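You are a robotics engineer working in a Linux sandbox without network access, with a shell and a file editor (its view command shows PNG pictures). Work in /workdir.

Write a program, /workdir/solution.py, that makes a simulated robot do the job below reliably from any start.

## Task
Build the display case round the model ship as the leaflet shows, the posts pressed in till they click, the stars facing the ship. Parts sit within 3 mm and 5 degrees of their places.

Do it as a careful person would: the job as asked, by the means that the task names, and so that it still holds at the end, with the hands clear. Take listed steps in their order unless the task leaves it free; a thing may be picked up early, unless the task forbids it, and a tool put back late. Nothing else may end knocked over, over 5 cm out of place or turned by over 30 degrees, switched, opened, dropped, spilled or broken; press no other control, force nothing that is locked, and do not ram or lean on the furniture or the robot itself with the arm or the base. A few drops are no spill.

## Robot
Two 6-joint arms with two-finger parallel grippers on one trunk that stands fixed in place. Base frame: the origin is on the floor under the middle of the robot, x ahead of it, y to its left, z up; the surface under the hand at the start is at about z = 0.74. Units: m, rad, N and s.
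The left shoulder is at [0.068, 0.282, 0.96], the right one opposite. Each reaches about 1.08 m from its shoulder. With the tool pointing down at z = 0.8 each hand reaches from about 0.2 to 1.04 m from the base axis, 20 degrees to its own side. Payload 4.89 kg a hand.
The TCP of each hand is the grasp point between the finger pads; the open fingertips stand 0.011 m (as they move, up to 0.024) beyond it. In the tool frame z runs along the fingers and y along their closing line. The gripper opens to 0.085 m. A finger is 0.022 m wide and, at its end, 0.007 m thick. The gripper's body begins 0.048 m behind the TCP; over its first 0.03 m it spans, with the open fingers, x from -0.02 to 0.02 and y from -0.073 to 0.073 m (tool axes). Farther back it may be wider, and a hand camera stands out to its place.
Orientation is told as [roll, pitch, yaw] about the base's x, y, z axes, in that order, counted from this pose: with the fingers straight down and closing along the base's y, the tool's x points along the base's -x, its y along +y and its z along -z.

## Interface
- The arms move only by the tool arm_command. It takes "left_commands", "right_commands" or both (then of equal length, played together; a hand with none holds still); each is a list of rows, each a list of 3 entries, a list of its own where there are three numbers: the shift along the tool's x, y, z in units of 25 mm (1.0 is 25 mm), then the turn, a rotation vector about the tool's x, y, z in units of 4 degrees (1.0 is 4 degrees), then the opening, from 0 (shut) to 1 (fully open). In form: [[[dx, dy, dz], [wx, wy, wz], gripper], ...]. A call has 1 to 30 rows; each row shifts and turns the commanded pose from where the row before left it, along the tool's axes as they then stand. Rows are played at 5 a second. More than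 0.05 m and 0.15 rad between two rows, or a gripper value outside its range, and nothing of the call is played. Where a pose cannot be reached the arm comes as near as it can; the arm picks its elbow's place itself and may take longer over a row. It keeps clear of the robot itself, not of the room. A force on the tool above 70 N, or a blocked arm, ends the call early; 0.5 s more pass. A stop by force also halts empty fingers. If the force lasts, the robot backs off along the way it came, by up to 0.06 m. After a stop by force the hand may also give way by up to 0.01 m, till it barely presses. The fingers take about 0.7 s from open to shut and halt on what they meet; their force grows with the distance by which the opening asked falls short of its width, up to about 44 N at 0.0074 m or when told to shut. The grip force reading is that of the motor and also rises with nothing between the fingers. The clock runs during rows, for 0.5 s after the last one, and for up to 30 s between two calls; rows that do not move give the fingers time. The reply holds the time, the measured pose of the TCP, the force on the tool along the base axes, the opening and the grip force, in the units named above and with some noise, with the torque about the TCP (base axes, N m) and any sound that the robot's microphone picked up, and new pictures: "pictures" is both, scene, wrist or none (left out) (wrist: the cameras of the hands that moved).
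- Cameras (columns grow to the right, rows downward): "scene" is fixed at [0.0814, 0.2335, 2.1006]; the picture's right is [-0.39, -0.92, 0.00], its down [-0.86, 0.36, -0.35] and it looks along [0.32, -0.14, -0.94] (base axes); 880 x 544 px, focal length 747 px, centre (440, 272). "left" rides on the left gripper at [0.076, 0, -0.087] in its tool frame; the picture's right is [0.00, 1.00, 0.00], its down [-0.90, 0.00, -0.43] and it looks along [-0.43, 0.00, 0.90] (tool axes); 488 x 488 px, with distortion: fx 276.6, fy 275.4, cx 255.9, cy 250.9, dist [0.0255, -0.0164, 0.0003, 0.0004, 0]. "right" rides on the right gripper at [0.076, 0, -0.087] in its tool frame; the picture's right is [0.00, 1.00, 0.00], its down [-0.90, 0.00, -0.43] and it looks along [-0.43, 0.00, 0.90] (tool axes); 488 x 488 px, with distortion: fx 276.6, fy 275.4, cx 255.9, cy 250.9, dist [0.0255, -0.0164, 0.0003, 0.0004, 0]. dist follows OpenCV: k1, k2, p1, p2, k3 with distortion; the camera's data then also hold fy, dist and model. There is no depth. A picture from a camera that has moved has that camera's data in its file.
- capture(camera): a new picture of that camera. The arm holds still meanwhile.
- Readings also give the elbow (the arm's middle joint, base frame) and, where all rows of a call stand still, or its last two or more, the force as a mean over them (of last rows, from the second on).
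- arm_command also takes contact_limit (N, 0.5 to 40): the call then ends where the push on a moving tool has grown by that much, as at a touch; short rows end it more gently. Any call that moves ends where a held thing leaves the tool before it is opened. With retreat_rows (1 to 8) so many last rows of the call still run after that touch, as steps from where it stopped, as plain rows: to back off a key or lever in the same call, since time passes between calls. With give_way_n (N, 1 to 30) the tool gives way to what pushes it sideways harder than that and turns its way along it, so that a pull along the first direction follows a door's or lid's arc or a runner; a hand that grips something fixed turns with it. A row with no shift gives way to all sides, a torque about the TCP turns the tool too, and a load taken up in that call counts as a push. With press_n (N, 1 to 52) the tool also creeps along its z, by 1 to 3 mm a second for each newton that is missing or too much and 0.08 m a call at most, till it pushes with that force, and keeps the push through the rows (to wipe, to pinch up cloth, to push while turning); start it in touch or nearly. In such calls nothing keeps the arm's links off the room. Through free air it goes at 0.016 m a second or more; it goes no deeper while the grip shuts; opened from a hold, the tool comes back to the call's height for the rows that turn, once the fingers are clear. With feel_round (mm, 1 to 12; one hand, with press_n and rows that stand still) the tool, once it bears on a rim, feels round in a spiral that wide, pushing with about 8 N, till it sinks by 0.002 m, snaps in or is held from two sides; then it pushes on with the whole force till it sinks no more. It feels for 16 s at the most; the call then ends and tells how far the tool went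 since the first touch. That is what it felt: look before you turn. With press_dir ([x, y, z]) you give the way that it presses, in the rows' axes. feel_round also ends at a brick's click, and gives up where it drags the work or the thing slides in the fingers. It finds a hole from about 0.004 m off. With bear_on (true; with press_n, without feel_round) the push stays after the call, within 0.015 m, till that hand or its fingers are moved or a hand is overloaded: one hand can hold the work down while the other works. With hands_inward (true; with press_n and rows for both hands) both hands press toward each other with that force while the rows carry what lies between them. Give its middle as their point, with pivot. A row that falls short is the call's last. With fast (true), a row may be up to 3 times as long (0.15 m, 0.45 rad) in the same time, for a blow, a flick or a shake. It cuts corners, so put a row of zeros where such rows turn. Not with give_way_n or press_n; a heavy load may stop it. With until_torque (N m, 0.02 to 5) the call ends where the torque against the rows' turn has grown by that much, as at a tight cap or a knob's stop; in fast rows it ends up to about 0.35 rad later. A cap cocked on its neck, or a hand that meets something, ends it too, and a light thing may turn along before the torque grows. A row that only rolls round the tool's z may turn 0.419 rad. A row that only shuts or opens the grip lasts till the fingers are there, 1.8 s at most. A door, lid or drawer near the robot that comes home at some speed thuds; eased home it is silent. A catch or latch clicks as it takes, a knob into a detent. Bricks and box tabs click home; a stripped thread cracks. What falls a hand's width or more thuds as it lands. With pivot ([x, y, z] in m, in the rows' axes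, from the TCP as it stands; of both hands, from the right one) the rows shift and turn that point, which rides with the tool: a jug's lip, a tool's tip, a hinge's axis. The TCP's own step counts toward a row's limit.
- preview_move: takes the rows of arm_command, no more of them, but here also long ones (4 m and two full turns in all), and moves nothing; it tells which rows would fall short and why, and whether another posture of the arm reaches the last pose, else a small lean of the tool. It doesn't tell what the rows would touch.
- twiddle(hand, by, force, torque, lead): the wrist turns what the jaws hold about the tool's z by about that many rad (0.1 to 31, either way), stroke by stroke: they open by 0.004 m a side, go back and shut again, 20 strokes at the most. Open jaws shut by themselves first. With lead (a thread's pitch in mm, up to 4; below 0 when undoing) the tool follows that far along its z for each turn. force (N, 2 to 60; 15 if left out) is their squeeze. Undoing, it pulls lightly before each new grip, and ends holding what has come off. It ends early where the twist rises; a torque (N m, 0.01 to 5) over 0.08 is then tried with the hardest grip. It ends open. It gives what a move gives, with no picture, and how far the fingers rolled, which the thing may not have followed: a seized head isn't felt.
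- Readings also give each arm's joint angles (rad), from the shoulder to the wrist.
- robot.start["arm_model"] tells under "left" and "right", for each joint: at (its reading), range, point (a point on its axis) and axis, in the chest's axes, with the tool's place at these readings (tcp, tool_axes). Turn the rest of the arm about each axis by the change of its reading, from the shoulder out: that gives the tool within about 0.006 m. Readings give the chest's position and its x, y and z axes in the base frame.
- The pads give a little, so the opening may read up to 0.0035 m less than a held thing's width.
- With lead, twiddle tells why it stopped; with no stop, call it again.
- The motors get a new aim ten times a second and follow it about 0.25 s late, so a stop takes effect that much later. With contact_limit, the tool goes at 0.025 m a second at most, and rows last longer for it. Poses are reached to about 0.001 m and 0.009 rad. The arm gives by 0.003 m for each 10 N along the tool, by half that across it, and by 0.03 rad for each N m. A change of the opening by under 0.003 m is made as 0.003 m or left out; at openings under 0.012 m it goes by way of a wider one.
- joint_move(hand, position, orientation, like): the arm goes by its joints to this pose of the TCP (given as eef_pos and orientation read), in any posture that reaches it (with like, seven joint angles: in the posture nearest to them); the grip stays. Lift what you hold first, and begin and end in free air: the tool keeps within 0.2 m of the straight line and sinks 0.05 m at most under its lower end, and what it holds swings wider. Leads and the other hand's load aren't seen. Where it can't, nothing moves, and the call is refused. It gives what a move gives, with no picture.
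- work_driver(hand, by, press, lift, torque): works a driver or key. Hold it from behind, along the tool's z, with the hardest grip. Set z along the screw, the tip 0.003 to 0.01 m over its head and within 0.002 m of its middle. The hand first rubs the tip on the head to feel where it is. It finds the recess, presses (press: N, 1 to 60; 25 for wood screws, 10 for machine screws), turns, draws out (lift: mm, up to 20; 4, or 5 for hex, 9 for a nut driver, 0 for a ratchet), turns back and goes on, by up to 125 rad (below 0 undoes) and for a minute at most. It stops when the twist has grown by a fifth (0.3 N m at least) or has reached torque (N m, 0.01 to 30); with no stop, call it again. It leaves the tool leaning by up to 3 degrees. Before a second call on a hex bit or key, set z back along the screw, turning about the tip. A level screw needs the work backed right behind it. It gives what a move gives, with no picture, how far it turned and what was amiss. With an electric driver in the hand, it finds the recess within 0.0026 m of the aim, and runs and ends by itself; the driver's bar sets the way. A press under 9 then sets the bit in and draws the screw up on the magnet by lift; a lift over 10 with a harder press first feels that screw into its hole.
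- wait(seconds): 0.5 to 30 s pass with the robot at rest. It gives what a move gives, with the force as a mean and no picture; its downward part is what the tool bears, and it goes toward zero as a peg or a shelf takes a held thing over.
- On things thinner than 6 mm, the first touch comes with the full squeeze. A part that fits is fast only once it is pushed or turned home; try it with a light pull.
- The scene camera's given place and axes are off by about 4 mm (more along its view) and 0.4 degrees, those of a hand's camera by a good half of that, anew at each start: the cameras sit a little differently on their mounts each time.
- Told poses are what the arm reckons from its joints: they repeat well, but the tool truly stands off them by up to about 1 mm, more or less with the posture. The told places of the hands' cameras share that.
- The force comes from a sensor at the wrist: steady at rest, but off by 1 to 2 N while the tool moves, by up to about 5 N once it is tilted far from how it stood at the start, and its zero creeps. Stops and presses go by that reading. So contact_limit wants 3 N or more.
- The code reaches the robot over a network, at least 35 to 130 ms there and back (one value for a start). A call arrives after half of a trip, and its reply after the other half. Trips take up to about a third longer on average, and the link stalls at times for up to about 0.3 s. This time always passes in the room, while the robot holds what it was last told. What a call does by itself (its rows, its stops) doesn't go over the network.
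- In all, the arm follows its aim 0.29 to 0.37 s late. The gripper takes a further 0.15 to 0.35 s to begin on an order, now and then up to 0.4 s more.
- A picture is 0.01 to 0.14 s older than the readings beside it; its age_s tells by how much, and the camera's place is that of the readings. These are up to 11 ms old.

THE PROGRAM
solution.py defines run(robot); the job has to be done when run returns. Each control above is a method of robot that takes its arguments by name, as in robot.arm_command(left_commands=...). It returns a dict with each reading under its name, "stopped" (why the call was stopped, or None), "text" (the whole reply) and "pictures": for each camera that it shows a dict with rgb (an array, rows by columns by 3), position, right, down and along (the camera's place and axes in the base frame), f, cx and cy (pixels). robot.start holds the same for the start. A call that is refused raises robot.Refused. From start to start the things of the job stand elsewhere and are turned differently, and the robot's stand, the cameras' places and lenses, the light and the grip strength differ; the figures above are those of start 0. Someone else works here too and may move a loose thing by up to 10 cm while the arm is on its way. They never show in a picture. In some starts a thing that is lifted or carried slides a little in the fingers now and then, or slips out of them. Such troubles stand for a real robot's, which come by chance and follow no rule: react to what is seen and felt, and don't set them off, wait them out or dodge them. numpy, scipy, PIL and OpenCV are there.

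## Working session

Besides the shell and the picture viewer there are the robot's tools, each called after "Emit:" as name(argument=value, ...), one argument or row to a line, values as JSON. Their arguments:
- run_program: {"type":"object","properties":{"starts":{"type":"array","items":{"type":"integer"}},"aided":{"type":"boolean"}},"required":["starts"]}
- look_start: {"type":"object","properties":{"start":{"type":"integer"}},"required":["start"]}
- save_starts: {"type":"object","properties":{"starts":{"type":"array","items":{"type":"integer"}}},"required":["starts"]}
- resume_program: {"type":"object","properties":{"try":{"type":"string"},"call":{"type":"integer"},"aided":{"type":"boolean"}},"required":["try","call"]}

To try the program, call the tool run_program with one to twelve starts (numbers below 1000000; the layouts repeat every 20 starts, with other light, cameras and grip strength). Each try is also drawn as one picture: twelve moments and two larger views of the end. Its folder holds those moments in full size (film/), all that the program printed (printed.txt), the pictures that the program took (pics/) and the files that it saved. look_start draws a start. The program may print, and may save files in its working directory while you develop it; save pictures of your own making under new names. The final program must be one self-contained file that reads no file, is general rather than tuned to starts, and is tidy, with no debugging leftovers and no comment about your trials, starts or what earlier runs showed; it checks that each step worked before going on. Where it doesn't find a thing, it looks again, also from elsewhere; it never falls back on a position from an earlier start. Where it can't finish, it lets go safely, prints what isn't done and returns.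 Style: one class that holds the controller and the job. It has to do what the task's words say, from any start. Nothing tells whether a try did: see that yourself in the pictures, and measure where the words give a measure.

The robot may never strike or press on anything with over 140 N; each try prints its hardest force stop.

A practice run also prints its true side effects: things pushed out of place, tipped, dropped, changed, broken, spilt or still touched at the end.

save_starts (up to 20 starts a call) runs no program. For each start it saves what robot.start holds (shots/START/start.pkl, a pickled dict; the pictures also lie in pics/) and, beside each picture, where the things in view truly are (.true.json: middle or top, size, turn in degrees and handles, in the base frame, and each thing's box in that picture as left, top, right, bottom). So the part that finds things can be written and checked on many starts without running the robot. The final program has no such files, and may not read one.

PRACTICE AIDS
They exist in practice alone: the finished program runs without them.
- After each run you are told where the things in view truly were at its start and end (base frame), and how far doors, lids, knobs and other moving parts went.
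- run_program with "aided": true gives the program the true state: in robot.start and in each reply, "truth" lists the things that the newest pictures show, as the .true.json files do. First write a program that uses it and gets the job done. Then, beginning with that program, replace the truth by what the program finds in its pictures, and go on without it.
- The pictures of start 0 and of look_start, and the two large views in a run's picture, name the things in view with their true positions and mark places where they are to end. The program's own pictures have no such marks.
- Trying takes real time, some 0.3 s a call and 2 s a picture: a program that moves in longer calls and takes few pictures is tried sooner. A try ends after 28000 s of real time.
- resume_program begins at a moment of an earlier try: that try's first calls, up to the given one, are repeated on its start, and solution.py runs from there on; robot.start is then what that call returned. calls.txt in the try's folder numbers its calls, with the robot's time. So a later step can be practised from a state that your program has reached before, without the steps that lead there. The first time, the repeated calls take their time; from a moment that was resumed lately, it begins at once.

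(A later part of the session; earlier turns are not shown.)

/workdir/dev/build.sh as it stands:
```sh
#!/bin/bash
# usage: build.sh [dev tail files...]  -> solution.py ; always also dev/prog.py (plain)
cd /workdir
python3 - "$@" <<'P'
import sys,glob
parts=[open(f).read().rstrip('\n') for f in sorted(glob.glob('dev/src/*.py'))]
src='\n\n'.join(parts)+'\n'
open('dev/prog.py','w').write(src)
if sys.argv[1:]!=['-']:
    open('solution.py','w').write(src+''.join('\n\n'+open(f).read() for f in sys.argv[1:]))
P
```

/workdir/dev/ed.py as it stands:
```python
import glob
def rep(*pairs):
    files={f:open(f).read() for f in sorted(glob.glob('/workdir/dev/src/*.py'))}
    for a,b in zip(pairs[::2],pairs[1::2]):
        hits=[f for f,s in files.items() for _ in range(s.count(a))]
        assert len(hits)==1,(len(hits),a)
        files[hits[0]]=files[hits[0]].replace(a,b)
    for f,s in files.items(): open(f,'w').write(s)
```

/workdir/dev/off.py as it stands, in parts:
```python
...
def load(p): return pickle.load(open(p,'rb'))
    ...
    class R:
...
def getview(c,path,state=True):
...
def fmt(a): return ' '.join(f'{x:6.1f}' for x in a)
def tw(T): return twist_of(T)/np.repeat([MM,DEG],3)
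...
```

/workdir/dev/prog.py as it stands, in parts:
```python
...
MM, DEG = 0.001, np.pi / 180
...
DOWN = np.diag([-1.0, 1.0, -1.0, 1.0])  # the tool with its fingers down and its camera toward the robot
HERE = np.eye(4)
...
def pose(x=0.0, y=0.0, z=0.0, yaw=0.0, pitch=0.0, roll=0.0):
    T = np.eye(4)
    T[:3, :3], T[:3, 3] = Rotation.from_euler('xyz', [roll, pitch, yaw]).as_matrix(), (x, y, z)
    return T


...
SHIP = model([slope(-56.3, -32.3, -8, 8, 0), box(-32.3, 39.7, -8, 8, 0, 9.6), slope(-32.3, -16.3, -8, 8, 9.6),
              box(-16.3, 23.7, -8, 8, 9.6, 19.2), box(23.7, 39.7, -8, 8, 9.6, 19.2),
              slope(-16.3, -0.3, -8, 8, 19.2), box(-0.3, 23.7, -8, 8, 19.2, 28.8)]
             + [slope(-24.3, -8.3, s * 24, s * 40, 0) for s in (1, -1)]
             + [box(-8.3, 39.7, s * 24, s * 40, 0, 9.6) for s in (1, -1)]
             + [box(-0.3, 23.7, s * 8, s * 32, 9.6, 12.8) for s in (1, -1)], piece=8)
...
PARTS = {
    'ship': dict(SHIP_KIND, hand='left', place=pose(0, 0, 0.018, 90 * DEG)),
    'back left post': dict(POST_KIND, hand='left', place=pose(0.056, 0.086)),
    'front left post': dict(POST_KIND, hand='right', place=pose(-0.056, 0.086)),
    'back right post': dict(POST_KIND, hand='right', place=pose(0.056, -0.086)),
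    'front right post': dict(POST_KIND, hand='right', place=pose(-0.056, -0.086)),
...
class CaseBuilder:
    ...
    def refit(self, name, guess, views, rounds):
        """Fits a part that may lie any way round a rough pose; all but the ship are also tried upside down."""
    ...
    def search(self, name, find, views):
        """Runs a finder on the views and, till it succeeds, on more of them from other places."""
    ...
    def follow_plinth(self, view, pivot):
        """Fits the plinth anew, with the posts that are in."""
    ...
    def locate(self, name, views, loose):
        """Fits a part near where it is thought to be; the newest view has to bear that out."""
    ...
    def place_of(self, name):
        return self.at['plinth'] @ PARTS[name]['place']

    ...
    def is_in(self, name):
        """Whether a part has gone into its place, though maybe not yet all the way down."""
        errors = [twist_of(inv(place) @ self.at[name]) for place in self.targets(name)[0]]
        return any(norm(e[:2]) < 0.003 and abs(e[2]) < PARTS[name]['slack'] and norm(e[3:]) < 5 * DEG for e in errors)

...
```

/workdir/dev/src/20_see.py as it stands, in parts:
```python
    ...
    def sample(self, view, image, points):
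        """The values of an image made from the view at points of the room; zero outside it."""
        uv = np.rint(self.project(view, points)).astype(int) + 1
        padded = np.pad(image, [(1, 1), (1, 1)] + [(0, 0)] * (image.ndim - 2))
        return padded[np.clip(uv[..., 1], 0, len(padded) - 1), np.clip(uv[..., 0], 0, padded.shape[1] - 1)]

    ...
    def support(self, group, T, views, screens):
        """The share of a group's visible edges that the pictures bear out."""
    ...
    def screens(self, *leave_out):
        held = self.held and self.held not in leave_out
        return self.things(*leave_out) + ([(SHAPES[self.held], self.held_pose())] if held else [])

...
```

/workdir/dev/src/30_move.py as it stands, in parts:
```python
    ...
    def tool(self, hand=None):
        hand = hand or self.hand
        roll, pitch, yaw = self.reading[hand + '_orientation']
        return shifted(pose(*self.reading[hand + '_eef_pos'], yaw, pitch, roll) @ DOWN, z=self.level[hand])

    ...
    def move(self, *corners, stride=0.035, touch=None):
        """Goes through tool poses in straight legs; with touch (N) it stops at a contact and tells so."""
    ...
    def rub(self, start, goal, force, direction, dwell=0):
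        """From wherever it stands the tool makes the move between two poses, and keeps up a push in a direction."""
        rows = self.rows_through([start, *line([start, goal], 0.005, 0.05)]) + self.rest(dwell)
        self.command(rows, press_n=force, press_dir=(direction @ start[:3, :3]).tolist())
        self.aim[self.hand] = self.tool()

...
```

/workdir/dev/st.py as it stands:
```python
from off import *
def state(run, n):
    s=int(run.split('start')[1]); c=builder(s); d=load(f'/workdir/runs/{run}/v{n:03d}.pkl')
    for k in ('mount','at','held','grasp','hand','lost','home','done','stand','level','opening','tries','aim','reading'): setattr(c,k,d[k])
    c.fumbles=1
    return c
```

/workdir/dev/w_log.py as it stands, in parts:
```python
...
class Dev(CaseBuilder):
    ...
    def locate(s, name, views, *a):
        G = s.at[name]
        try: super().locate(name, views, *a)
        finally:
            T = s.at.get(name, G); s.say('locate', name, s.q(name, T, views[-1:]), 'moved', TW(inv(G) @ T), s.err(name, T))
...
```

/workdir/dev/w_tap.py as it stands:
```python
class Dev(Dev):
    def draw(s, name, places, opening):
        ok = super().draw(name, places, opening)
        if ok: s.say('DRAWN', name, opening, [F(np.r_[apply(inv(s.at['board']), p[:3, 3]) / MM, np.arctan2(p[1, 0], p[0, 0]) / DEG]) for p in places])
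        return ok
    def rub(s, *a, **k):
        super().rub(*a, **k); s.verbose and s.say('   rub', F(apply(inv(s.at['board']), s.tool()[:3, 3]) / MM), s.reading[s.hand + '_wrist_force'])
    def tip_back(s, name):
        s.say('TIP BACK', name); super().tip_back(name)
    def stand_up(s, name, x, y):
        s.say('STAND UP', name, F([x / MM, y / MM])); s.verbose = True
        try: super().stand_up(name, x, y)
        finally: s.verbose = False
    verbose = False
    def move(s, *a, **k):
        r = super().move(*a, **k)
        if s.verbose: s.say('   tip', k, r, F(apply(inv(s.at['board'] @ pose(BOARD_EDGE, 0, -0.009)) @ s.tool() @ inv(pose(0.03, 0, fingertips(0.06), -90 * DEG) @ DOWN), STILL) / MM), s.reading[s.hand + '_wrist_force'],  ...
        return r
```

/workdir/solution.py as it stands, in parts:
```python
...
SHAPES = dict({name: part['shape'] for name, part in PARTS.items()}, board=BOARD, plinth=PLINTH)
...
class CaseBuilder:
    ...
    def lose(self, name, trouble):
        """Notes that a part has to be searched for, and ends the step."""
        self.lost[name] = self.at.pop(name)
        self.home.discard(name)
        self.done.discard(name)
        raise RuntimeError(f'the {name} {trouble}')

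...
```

```bash
cd /workdir; for r in 057_start20 058_start16 059_start21; do echo == $r; awk '/==/{print; n=1; next} /rub/{last=$0; next} /panel/{if(n){print last; print}; n=0}' runs/$r/log.txt | cut -c1-120 | grep -v "v0 =="; done
```

```text
== 057_start20
 594.4 c18 v0     rub [2.0 215.0 91.1] R 91.1 [-0.4, 0.4, 2.4] [40.0]
 597.2 c20 v0 panel [-129.6 212.5 2.0] -90.0 90
 630.0 c42 v0     rub [-109.2 192.3 -2.4] R 109.2 [1.0, 1.1, 5.0] [70.3]
 637.8 c46 v0 panel [-250.6 213.6 -7.0] -90.0 90
 664.8 c59 v0     rub [-2.4 214.5 83.1] R 83.1 [0.3, 0.7, 0.4] [40.0]
 667.5 c61 v0 panel [-150.6 213.5 37.0] -90.0 0
 699.7 c78 v0     rub [-1.8 213.4 83.5] R 83.5 [1.0, 1.3, 0.3] [40.0]
 702.5 c80 v0 panel [-150.6 213.5 37.0] -90.0 0
 734.6 c97 v0     rub [-1.2 212.9 82.9] R 82.9 [0.8, 1.4, 0.4] [40.0]
 737.4 c99 v0 panel [-150.6 213.5 37.0] -90.0 0
 769.4 c116 v0     rub [-1.3 212.9 82.5] R 82.5 [0.0, 1.2, -0.2] [40.0]
 772.1 c118 v0 panel [-150.6 213.5 37.0] -90.0 0
 804.2 c135 v0     rub [-1.0 213.2 82.8] R 82.8 [0.1, 1.1, 0.8] [40.0]
 807.0 c137 v0 panel [-150.6 212.5 37.0] -90.0 0
== 058_start16
1019.1 c9 v0     rub [-85.3 214.5 3.9] R 85.4 [-2.3, 1.6, 3.7] [40.4]
1021.8 c11 v0 panel [-195.5 212.5 -10.0] -90.0 90
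1046.8 c26 v0     rub [-1.0 212.8 79.4] R 79.4 [0.0, 0.3, 0.8] [40.0]
1049.5 c28 v0 panel [-134.5 212.6 -1.0] -91.0 90
1081.2 c52 v0     rub [-109.9 189.6 -2.3] R 109.9 [-0.3, 1.2, 3.8] [70.1]
1088.7 c56 v0 panel [-239.5 209.4 -10.0] -87.0 90
1114.9 c70 v0     rub [2.2 209.9 90.9] R 90.9 [-0.4, 0.3, 3.6] [40.0]
1117.6 c72 v0 panel [-149.5 208.6 34.0] -90.0 178
1149.3 c90 v0     rub [1.6 206.6 90.9] R 90.9 [-0.5, -0.1, 1.9] [40.0]
1152.0 c92 v0 panel [-129.5 207.6 -1.0] -90.0 90
1184.4 c116 v0     rub [-108.9 187.7 -2.4] R 109.0 [0.3, 1.1, 3.6] [70.1]
1191.8 c120 v0 panel [-235.5 205.5 -10.0] -91.0 90
1216.8 c133 v0     rub [-1.0 205.4 81.9] R 81.9 [-1.3, 0.4, 0.6] [40.0]
1219.5 c135 v0 panel [-149.5 205.6 34.0] -90.0 0
== 059_start21
1299.3 c18 v0     rub [1.4 113.3 90.2] R 90.2 [-1.4, 0.2, 3.1] [40.9]
1302.0 c20 v0 panel [-149.1 114.0 36.7] -90.0 177
1334.1 c38 v0     rub [1.1 114.4 89.7] R 89.7 [0.1, 0.3, 2.0] [40.9]
1336.8 c40 v0 panel [-127.1 114.0 1.7] -88.0 90
1366.6 c62 v0     rub [-109.3 119.3 5.9] R 109.4 [-0.3, 2.5, 2.8] [20.4]
1374.1 c66 v0 panel [-255.1 110.0 -7.3] -90.0 90
1400.2 c79 v0     rub [-0.3 110.1 74.1] R 74.1 [-1.1, -0.4, -0.3] [40.3]
1402.9 c81 v0 panel [-151.1 110.0 36.7] -90.0 0
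1433.7 c98 v0     rub [0.8 110.3 74.0] R 74.0 [-0.4, 0.0, -0.3] [40.3]
1436.3 c100 v0 panel [-151.1 110.0 36.7] -90.0 0
1467.2 c117 v0     rub [1.1 109.5 75.4] R 75.4 [-0.3, 0.6, 0.3] [40.3]
1469.9 c119 v0 panel [-149.1 109.0 36.7] -90.0 2
1500.7 c136 v0     rub [3.7 110.0 70.8] R 70.9 [0.5, 0.4, -0.4] [40.3]
1503.4 c138 v0 panel [-129.1 109.0 1.7] -88.0 90
```

```bash
cd /workdir/dev; cat > /tmp/e.py <<'E'
import sys; sys.path.insert(0,'/workdir/dev')
from ed import rep
rep('''            for angle in range(0, 88, 11):
                self.rub(tool(angle), tool(angle + 11), 5, (foot @ pose(pitch=(angle + 5.5) * DEG))[:3, 0])
            if (self.tool() - tool(88))[2, 3] > -0.001:  # the finger is not behind the top edge, but on it
                self.rub(tool(88), tool(91), 3, DOWN[:3, 2])
''','''            for low, high in itertools.pairwise(np.linspace(0, 90.3, 10)):
                self.rub(tool(low), tool(high), 5, (foot @ pose(pitch=(low + high) / 2 * DEG))[:3, 0])
                if (self.tool() - tool(high))[2, 3] < -MM:  # the panel's edge has slid up the pad and leans on it
                    self.move(tool(90, 0.08), stride=0.005)
                    break
''')
E
python3 /tmp/e.py; ./build.sh -; cat > t19.py <<'E'
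from st import *
import re,random,sys
from multiprocessing import Pool
cases=[]
for f in sorted(glob.glob('/workdir/runs/0[2-5]*/log.txt')):
    L=open(f).read().splitlines()
    for a,b in zip(L,L[1:]):
        if 'locate ship' in b and ('locate' in a and 'locate ship' not in a or 'plinth q' in a):
            cases.append((float(re.search(r'q (\S+)',b)[1]),f.split('/')[3],int(b.split()[2][1:])))
cases.sort(); random.seed(0); cases=cases[:20]+random.sample(cases[20:],50)
def one(k):
    q,run,n=k
    try:
        c=state(run,n); v=getview(c,f'/workdir/runs/{run}/v{n:03d}.pkl',False)
        c.follow_plinth(v,c.at['plinth']); c.at['ship']=c.place_of('ship')
        c.locate('ship',[v],np.multiply(PARTS['ship']['loose'],0.5)); s0=c.support([(SHIP,HERE)],c.at['ship'],[v],c.screens('ship'))
        T,s=c.refit('ship',c.at['ship'],[v],4); c.at['ship']=T
        return f'{run} v{n} log {q} narrow {s0:.2f} wide {s:.2f} gain {s-s0:.2f} in {c.is_in("ship")} {fmt(tw(inv(c.place_of("ship"))@T))}'
    except Exception as e: return f'{run} v{n} {e!r}'
with Pool(4) as p: R=p.map(one,cases)
print('\n'.join(R[:12])); print('not in:'); print('\n'.join(r for r in R if 'in True' not in r)); print(sorted(float(r.split('gain ')[1].split()[0]) for r in R if 'gain' in r)[-8:])
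E
python3 t19.py
```

```text
023_start183 v33 log 0.48 narrow 0.52 wide 0.91 gain 0.40 in False   -0.3    0.4    5.1    9.3   16.1   -0.3
052_start16 v119 log 0.53 narrow 0.56 wide 0.77 gain 0.21 in False   -0.2    0.0    4.8   -3.4   12.1   -0.1
024_start229 v20 log 0.68 narrow 0.68 wide 0.70 gain 0.03 in True   -0.2    1.1    4.3    1.7   -0.7   -0.0
024_start229 v41 log 0.69 narrow 0.69 wide 0.67 gain -0.02 in True   -0.0    1.3    4.0    1.5   -1.0   -0.2
041_start6 v99 log 0.69 narrow 0.68 wide 0.68 gain -0.00 in True    0.2   -0.5    0.9   -1.2    0.5    0.2
024_start229 v44 log 0.71 narrow 0.72 wide 0.72 gain -0.00 in True   -0.1    0.4    1.7    0.5    0.1   -0.4
041_start6 v85 log 0.71 narrow 0.72 wide 0.70 gain -0.02 in True    0.1    0.3    3.1    0.1    0.1    0.2
041_start6 v57 log 0.72 narrow 0.72 wide 0.72 gain 0.00 in True    0.3   -0.6    0.5   -1.1    1.1   -0.2
041_start6 v71 log 0.72 narrow 0.72 wide 0.73 gain 0.01 in True    0.1   -0.2    1.8   -0.4    1.0   -0.1
041_start6 v31 log 0.73 narrow 0.75 wide 0.70 gain -0.05 in True    0.3    0.8    3.5    1.3    0.1    0.2
041_start6 v34 log 0.73 narrow 0.73 wide 0.73 gain 0.00 in True    0.2    0.1    1.2   -0.4    0.3   -0.2
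052_start23 v112 log 0.73 narrow 0.75 wide 0.73 gain -0.03 in True    0.2   -0.2    1.5    0.0   -0.1   -0.4
not in:
023_start183 v33 log 0.48 narrow 0.52 wide 0.91 gain 0.40 in False   -0.3    0.4    5.1    9.3   16.1   -0.3
052_start16 v119 log 0.53 narrow 0.56 wide 0.77 gain 0.21 in False   -0.2    0.0    4.8   -3.4   12.1   -0.1
[0.01, 0.02, 0.03, 0.03, 0.03, 0.04, 0.21, 0.4]
```

```bash
cd /workdir/dev; cat > /tmp/e.py <<'E'
import sys; sys.path.insert(0,'/workdir/dev')
from ed import rep
rep('''        """Fits a part near where it is thought to be; the newest view has to bear that out."""
''','''        """Fits a part near where it is thought to be; the newest view has to bear that out. Tells how well it does."""
''','''        if self.support([(SHAPES[name], HERE)], T, views[-1:], self.screens(name)) < 0.45:
            self.lose(name, 'is not where it was')
        self.at[name] = T
''','''        support = self.support([(SHAPES[name], HERE)], T, views[-1:], self.screens(name))
        if support < 0.45:
            self.lose(name, 'is not where it was')
        self.at[name] = T
        return support
''','''            self.locate(checked, [view], spread)
''','''            support = self.locate(checked, [view], spread)
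            if checked == 'ship' and self.refit(checked, self.at[checked], [view], 4)[1] > support + 0.1:
                self.lose(checked, 'has tipped on its stand')
''')
E
python3 /tmp/e.py; sed -i 's/try: super().locate(name, views, \*a)/try: return super().locate(name, views, *a)/' w_log.py
python3 - <<'E'
import pickle
for p in ('052_start16/v119','052_start16/v118','023_start183/v033'):
    d=pickle.load(open(f'/workdir/runs/{p}.pkl','rb')); print(p,d['calls'],list(d['lost']),d['held'],sorted(d['done']),sorted(d['home']))
E
cat > w_c.py <<'E'
ATTEMPTS = 6
CANDS = [f'/workdir/runs/{r}/v{n:03d}.pkl' for r, n in (('052_start16', 119), ('023_start183', 33))]
E
sed 's/    name = list(c.lost).*/    pass/; s/Early/Dev/' w_res2.py > w_res3.py; ./build.sh dev/w_log.py dev/w_tap.py dev/w_c.py dev/w_res3.py; tail -14 ../solution.py
```

```text
052_start16/v119 557 [] None ['back left post', 'back right post', 'front left post', 'front right post', 'left panel', 'right panel', 'ship', 'starry panel'] ['back left post', 'back right post', 'front left post', 'front panel', 'front right post', 'left panel', 'right panel', 'ship', 'starry panel']
052_start16/v118 545 [] front panel ['back left post', 'back right post', 'front left post', 'front right post', 'left panel', 'right panel', 'ship', 'starry panel'] ['back left post', 'back right post', 'front left post', 'front right post', 'left panel', 'right panel', 'ship', 'starry panel']
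023_start183/v033 118 [] None ['ship'] ['back left post', 'ship']
import glob
def run(robot):
    now = robot.start
    def key(p):
        d = pickle.load(open(p, 'rb')); return abs(d['reading']['t'] - now['t']) + 100 * norm(np.subtract(d['reading']['left_eef_pos'], now['left_eef_pos']))
    path = min(CANDS, key=key); d = pickle.load(open(path, 'rb')); s = int(path.split('_start')[1].split('/')[0])
    first = pickle.load(open(f'/workdir/shots/{s % 20}/start.pkl', 'rb'))
    tap = Tap(robot); tap.start = first
    c = Dev(tap); tap.owner = c; c.reading = now; c.plan = {}
    for k in ('mount', 'at', 'held', 'grasp', 'hand', 'lost', 'home', 'done', 'stand', 'level', 'opening', 'tries'): setattr(c, k, d[k])
    c.aim = {h: c.tool(h) for h in HANDS}; c.survey = lambda: None; c.fumbles = 0
    c.say('resumed', path, key(path))
    pass
    c.build()
```

Emit:
resume_program(
  try="052_start16",
  call=557,
  aided=true,
)

```text
start 16: the program ran to its end; ended at 1308 s after 72 calls; force stops 0; side effects: none; picture: runs/060_start16/film.png
truly, at the start (base frame, m): model ship middle [0.745, 0.395, 0.764], turned -171.0 degrees; short clear panel middle [0.603, 0.225, 0.794], turned -90.0 degrees; short clear panel middle [0.653, 0.225, 0.794], turned -90.0 degrees; long clear panel middle [0.703, 0.225, 0.794], turned -90.0 degrees; starry panel middle [0.753, 0.225, 0.794], turned -90.0 degrees; clear cover middle [0.728, -0.25, 0.772], turned -90.0 degrees; corner post middle [0.578, -0.165, 0.808], turned -90.0 degrees; corner post middle [0.578, -0.225, 0.808], turned -90.0 degrees; corner post middle [0.578, -0.285, 0.808], turned -90.0 degrees; corner post middle [0.578, -0.345, 0.808], turned -90.0 degrees; black plinth middle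 [0.673, 0.0, 0.774], turned -90.0 degrees; project board middle [0.678, 0.0, 0.756], turned -90.0 degrees; leaflet middle [0.933, 0.0, 0.873], turned -90.0 degrees
truly, at the end (base frame, m): model ship middle [0.673, -0.009, 0.806], turned -91.0 degrees; short clear panel middle [0.673, -0.086, 0.818], turned 179.0 degrees; short clear panel middle [0.674, 0.086, 0.818], turned -1.0 degrees; long clear panel middle [0.617, 0.0, 0.818], turned -91.0 degrees; starry panel middle [0.729, -0.002, 0.818], turned -91.0 degrees; clear cover middle [0.674, 0.0, 0.877], turned -91.0 degrees; corner post middle [0.73, 0.085, 0.817], turned -91.0 degrees; corner post middle [0.618, 0.086, 0.817], turned -90.0 degrees; corner post middle [0.728, -0.087, 0.817], turned -90.0 degrees; corner post middle [0.616, -0.086, 0.817], turned -90.0 degrees
1167 s: the ship has tipped on its stand
The display case is built.
```

```bash
cd /workdir; cut -c1-200 runs/060_start16/log.txt | head -50
```

```text
1164.5 c0 v0 resumed /workdir/runs/052_start16/v119.pkl 0.019999999999997797
1167.1 c2 v1 plinth q 0.79 moved [-0.2 0.1 0.0 0.0 0.0 0.2]
1167.1 c2 v1 locate front panel q 0.83 moved [0.1 0.0 0.1 0.0 -0.0 -0.1] err [-0.5 0.5 0.0] yaw 0.3 tilt 0.0/0
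1167.1 c2 v1 locate ship q 0.60 moved [0.8 -0.8 -1.2 0.1 8.7 0.9] err [1.2 -0.5 -5.9] yaw 1.3 tilt 8.7/13
1167.1 c2 v1 !! the ship has tipped on its stand
1171.2 c4 v1 LOST ship [([0.673, -0.006, 0.811], -91.0, 13)]
1213.0 c24 v11 FOUND ship q 0.82 4 views, on board [-4.6 -0.7 45.6 -12.4 7.2 88.8] err [-0.4 -0.4 -0.7] yaw -0.2 tilt 12.9/13
1213.0 c24 v11 == fetch ship
1225.7 c28 v12 locate ship q 0.90 moved [0.0 -0.0 0.1 -0.1 0.1 -0.0] err [-0.4 -0.4 -0.6] yaw -0.2 tilt 13.1/13
1229.3 c30 v13 locate ship q 0.83 moved [0.0 -0.0 0.0 -0.1 0.1 -0.0] err [-0.5 -0.3 -0.5] yaw -0.2 tilt 13.2/13
1239.6 c36 v13 fetched ship w [15.6] F 44.1 left lean [-4.9 -3.6] yaw -91 hold [-16.4 -0.0 38.5] err [0.5 -0.5 -0.6] yaw -0.3 tilt 13.4/13
1242.4 c38 v14 in hand q 0.89 left lean [7.9 0.0] yaw -91 slid [0.3 -0.2 0.2 -0.3 -0.2 0.0] err [0.7 -0.3 -0.8] yaw 0.2 tilt 0.2/0
1242.4 c38 v14 plinth q 0.75 moved [0.2 -0.1 -0.0 0.0 0.0 -0.0]
1248.5 c42 v14 lowered False [0.4 0.0 0.7 -0.2 0.0 -0.1] F [-0.2, 0.8, 0.0]
1250.0 c43 v14 press 8  [673.2 -17.3 832.1] [-1.4, 2.1, 7.6] False
1250.0 c43 v14 let go [0.4 -0.1 0.8 -0.2 -0.1 -0.1]
1261.7 c49 v15 plinth q 0.76 moved [-0.3 -0.2 0.0 0.0 0.0 -0.1]
1261.7 c49 v15 locate ship q 0.82 moved [0.0 -0.0 0.9 -0.0 0.2 -0.3] err [0.0 -0.4 0.2] yaw -0.1 tilt 0.2/0
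1261.7 c49 v15 == fetch cover
1273.5 c53 v16 locate cover q 0.84 moved [0.2 0.8 0.4 -0.1 0.3 0.2] err [0.1 0.0 -0.5] yaw 0.2 tilt 0.3/0
1284.4 c60 v16 fetched cover w [22.1] F 43.4 right lean [0.1 0.2] yaw 0 hold [-0.3 0.0 29.8] err [0.3 0.1 -0.2] yaw 0.2 tilt 0.5/0
1289.2 c62 v17 in hand q 0.76 right lean [-0.1 -0.1] yaw -1 slid [-0.3 -0.0 0.4 -0.1 -0.5 0.0] err [-0.4 0.1 0.5] yaw 0.1 tilt 0.4/0
1289.2 c62 v17 plinth q 0.74 moved [-0.0 0.3 0.0 0.0 0.0 0.3]
1293.2 c64 v17 lowered False [-0.1 0.7 0.9 0.0 -0.2 0.1] F [0.5, -0.2, 0.9]
1294.6 c65 v17 press 5  [673.2 -0.2 896.3] [0.5, -0.5, 3.2] False
1294.6 c65 v17 let go [-0.1 0.7 0.9 0.0 -0.3 0.2]
1302.8 c71 v18 plinth q 0.69 moved [-0.1 0.1 0.0 0.0 0.0 0.1]
1302.8 c71 v18 locate cover q 0.72 moved [0.3 0.5 0.5 -0.2 -0.2 0.1] err [-0.7 -0.2 -0.4] yaw 0.8 tilt 0.3/0
```

```bash
cd /workdir/dev; ls; cat build.sh; cat w_c.py; cat w_res3.py; cat w_tap.py; cat w_log.py; wc -l src/*.py
```

```text
base.py
build.sh
e1.py
e2.py
e3.py
e4.py
e5.py
ed.py
f1.py
f13.txt
f14.txt
f2.py
f3.py
f4.py
found_013.pkl
found_014.pkl
g1.py
geo.py
m0.txt
m1.txt
mock.py
models.py
o13.txt
o14.txt
off.py
pl.py
prog.py
refine.py
show.py
showdrops.py
solution_v6_tested.py
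src
src_v1
src_v2
src_v3
src_v4
src_v5
src_v6
src_v7a
st.py
t1.py
t10.py
t11.py
t12.py
t13.py
t14.py
t15.py
t16.py
t17.py
t18.py
t19.py
t2.py
t3.py
t4.py
t5.py
t6.py
t7.py
t8.py
t9.py
tools.py
vis.py
w_c.py
w_collect.py
w_drop.py
w_early.py
w_flat.py
w_log.py
w_planA.py
w_planB.py
w_planC.py
w_planD.py
w_r1.py
w_res2.py
w_res3.py
w_resume.py
w_run.py
w_s.py
w_tap.py
w_x1.py
w_x2.py
w_x3.py
w_x4.py
w_x5.py
w_x6.py
#!/bin/bash
# usage: build.sh [dev tail files...]  -> solution.py ; always also dev/prog.py (plain)
cd /workdir
python3 - "$@" <<'P'
import sys,glob
parts=[open(f).read().rstrip('\n') for f in sorted(glob.glob('dev/src/*.py'))]
src='\n\n'.join(parts)+'\n'
open('dev/prog.py','w').write(src)
if sys.argv[1:]!=['-']:
    open('solution.py','w').write(src+''.join('\n\n'+open(f).read() for f in sys.argv[1:]))
P
ATTEMPTS = 6
CANDS = [f'/workdir/runs/{r}/v{n:03d}.pkl' for r, n in (('052_start16', 119), ('023_start183', 33))]
import glob
def run(robot):
    now = robot.start
    def key(p):
        d = pickle.load(open(p, 'rb')); return abs(d['reading']['t'] - now['t']) + 100 * norm(np.subtract(d['reading']['left_eef_pos'], now['left_eef_pos']))
    path = min(CANDS, key=key); d = pickle.load(open(path, 'rb')); s = int(path.split('_start')[1].split('/')[0])
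    first = pickle.load(open(f'/workdir/shots/{s % 20}/start.pkl', 'rb'))
    tap = Tap(robot); tap.start = first
    c = Dev(tap); tap.owner = c; c.reading = now; c.plan = {}
    for k in ('mount', 'at', 'held', 'grasp', 'hand', 'lost', 'home', 'done', 'stand', 'level', 'opening', 'tries'): setattr(c, k, d[k])
    c.aim = {h: c.tool(h) for h in HANDS}; c.survey = lambda: None; c.fumbles = 0
    c.say('resumed', path, key(path))
    pass
    c.build()
class Dev(Dev):
    def draw(s, name, places, opening):
        ok = super().draw(name, places, opening)
        if ok: s.say('DRAWN', name, opening, [F(np.r_[apply(inv(s.at['board']), p[:3, 3]) / MM, np.arctan2(p[1, 0], p[0, 0]) / DEG]) for p in places])
        return ok
    def rub(s, *a, **k):
        super().rub(*a, **k); s.verbose and s.say('   rub', F(apply(inv(s.at['board']), s.tool()[:3, 3]) / MM), s.reading[s.hand + '_wrist_force'])
    def tip_back(s, name):
        s.say('TIP BACK', name); super().tip_back(name)
    def stand_up(s, name, x, y):
        s.say('STAND UP', name, F([x / MM, y / MM])); s.verbose = True
        try: super().stand_up(name, x, y)
        finally: s.verbose = False
    verbose = False
    def move(s, *a, **k):
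        r = super().move(*a, **k)
        if s.verbose: s.say('   tip', k, r, F(apply(inv(s.at['board'] @ pose(BOARD_EDGE, 0, -0.009)) @ s.tool() @ inv(pose(0.03, 0, fingertips(0.06), -90 * DEG) @ DOWN), STILL) / MM), s.reading[s.hand + '_wrist_force'], F(s.width() / MM), s.att(), (s.reading['stopped'] or '')[:400])
        return r
import pickle, time, traceback
TN = {'ship': 'model ship', 'post': 'corner post', 'cover': 'clear cover'}
def kind(name): return name.split()[-1]
def tname(name): return TN.get(kind(name)) or {'starry panel': name, 'front panel': 'long clear panel'}.get(name, 'short clear panel')
def F(a): return '[' + ' '.join(f'{x:.1f}' for x in np.ravel(a)) + ']'
def TW(T): return F(twist_of(T) / MM_DEG)
class Tap:
    def __init__(s, robot): s.robot = robot; s.owner = None; s.calls = 0
    def __getattr__(s, k):
        f = getattr(s.robot, k)
        if k in ('start', 'Refused'): return f
        def g(**kw):
            r = f(**kw); s.calls += 1
            if s.owner: s.owner.note(r)
            return r
        return g
class Dev(CaseBuilder):
    rel = None; tobj = None; LOG = None
    def __init__(s, robot):
        s.n = 0; s.truth = {}
        super().__init__(robot); s.note(robot.start)
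    def note(s, r):
        for t in r.get('truth', []): t['seen'] = s.n
        new = r.get('truth', [])
        for n in {t['name'] for t in new}:
            L = s.truth.setdefault(n, []); mx = {'corner post': 4, 'short clear panel': 2}.get(n, 1); N = [t for t in new if t['name'] == n]
            for t in N:
                if len(L) < mx and all(norm(np.subtract(o['centre'], t['centre'])) > 0.02 for o in L): L.append(dict(t))
            free, used = set(range(len(L))), set()
            for d, i, j in sorted((norm(np.subtract(o['centre'], t['centre'])), i, j) for i, o in enumerate(L) for j, t in enumerate(N)):
                if i in free and j not in used: free.remove(i); used.add(j); L[i].update(N[j])
    def view_of(s, camera, picture):
        v = super().view_of(camera, picture); s.n += 1; v['n'] = s.n
        d = {k: x for k, x in v.items() if k not in ('rgb', 'screens', 'green', 'red', 'blue', 'warm')}
        d.update(rgb=picture['rgb'], mount=dict(s.mount), at=dict(s.at), held=s.held, grasp=s.grasp, hand=s.hand, width=s.width(camera) if camera in HANDS else 0,
                 truth=[dict(t) for L in s.truth.values() for t in L], t=s.reading['t'], lost=dict(s.lost), home=set(s.home), done=set(s.done), stand=dict(s.stand), level=dict(s.level),
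                 calls=s.robot.calls, aim=dict(s.aim), opening=dict(s.opening), reading={k: x for k, x in s.reading.items() if k not in ('pictures', 'truth', 'text', 'arm_model')}, tries=s.tries)
        pickle.dump(d, open(f'v{s.n:03d}.pkl', 'wb')); return v
    def say(s, *a):
        if s.LOG is None: s.LOG = open('log.txt', 'w')
        print(f"{s.reading['t']:6.1f} c{s.robot.calls} v{s.n}", *a, file=s.LOG, flush=True)
    def centre(s, name, T):
        sh = SHAPES[name]; return apply(shifted(T, z=-s.level[s.hand]), (sh['low'] + sh['high']) / 2)
    def true_of(s, name, T):
        L = s.truth.get(tname(name)); c = s.centre(name, T)
        return min(L, key=lambda t: norm(c - t['centre'])) if L else None
    def err(s, name, T):
        t = s.true_of(name, T)
        if not t: return ''
        per = {'ship': 360, 'post': 90}.get(kind(name), 180); y = np.arctan2(T[1, 0], T[0, 0]) / DEG - t['yaw'] - (180 if name == 'ship' else 90)
        return f"err {F((s.centre(name, T) - t['centre']) / MM)} yaw {(y + per / 2) % per - per / 2:.1f} tilt {np.arccos(np.clip(T[2, 2], -1, 1)) / DEG:.1f}/{t['tilt']}"
    def q(s, name, T, views): return 'q %.2f' % s.support([(SHAPES[name], HERE)], T, views, s.screens(name))
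    def att(s): return f'{s.hand} lean {F(lean(s.tool())[:2] / DEG)} yaw {heading(s.tool()) / DEG:.0f}'
    def fit(s, group, guess, views, spread, *a, **k):
        T, q = super().fit(group, guess, views, spread, *a, **k); s.lastq = q; return T, q
    def command(s, rows, **o):
        try: return super().command(rows, **o)
        finally:
            r = s.reading
            if r.get('heard') or (r['stopped'] and 'as was asked' not in r['stopped']): s.say('  heard', r.get('heard'), r['stopped'], 'tcp', F(s.tool()[:3, 3] / MM))
            if s.held and s.truth:
                if s.tobj is None: s.tobj = s.true_of(s.held, s.held_pose()); s.rel = None
                t = s.tobj; rel = apply(inv(shifted(s.tool(), z=-s.level[s.hand])), t['centre']) / MM
                if t['seen'] == s.n:
                    if s.rel is not None and np.abs(rel - s.rel).max() > 2.2: s.say('  **SLIDE', s.held, F(rel - s.rel), 'z', F(s.tool()[2, 3] / MM), o); s.rel = rel
                    if s.rel is None: s.rel = rel
            else: s.tobj = None
    def calibrate(s, hand):
        M = s.mount[hand]; v = super().calibrate(hand); s.say('calibrated', hand, 'q %.2f' % s.lastq, 'level', F(s.level[hand] / MM), 'plinth', F((s.at['plinth'][:3, 3] - [0, 0, s.level[hand]]) / MM), 'mount', TW(inv(M) @ s.mount[hand])); return v
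    def survey(s):
        super().survey(); s.say('panels', [(round(s.stand[n][0, 3] / MM), TW(inv(s.stand_of(n)) @ s.at[n])) for n in PANELS])
    def locate(s, name, views, *a):
        G = s.at[name]
        try: return super().locate(name, views, *a)
        finally:
            T = s.at.get(name, G); s.say('locate', name, s.q(name, T, views[-1:]), 'moved', TW(inv(G) @ T), s.err(name, T))
    def fetch(s, name):
        s.say('== fetch', name); super().fetch(name); s.say('fetched', name, 'w', F(s.width() / MM), 'F', s.reading[s.hand + '_gripper_force'], s.att(), 'hold', F(inv(s.grasp)[:3, 3] / MM), s.err(name, s.held_pose()))
    def follow_plinth(s, view, pivot):
        G = s.at['plinth']
        try: super().follow_plinth(view, pivot)
        finally: s.say('plinth q %.2f' % s.lastq, 'moved', TW(inv(pivot) @ s.at['plinth'] @ inv(G) @ pivot))
    def hover_over(s, T):
        G = s.grasp; view = super().hover_over(T)
        s.say('in hand', s.q(s.held, s.held_pose(), [view]), s.att(), 'slid', TW(inv(G) @ s.grasp), s.err(s.held, s.held_pose())); return view
    def lower_into(s, T, feel):
        ok = super().lower_into(T, feel); s.say("lowered", feel, TW(inv(T) @ s.held_pose()), 'F', s.reading[s.hand + '_wrist_force']); return ok
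    def find_again(s, name):
        if name in PARTS and s.truth: s.say('LOST', name, [(t['centre'], t['yaw'], t['tilt']) for t in s.truth[tname(name)]])
        super().find_again(name)
        if name in PARTS: s.say('FOUND', name, s.q(name, s.at[name], s.sightings[name]), len(s.sightings[name]), 'views, on board', TW(inv(s.at['board']) @ s.at[name]), s.err(name, s.at[name]))
    def press(s, force, *a, **k):
        super().press(force, *a, **k); s.say('press', force, k or '', F(s.tool()[:3, 3] / MM), s.reading[s.hand + '_wrist_force'], s.clicked)
    def let_go(s, T):
        s.say('let go', TW(inv(T) @ s.held_pose())); super().let_go(T)
    def persist(s, action):
        def act():
            try: action()
            except (RuntimeError, s.robot.Refused) as e: s.say('!!', e); raise
        return super().persist(act)
  356 src/10_head.py
  164 src/20_see.py
  179 src/30_move.py
  336 src/40_find.py
  344 src/50_job.py
 1379 total
```

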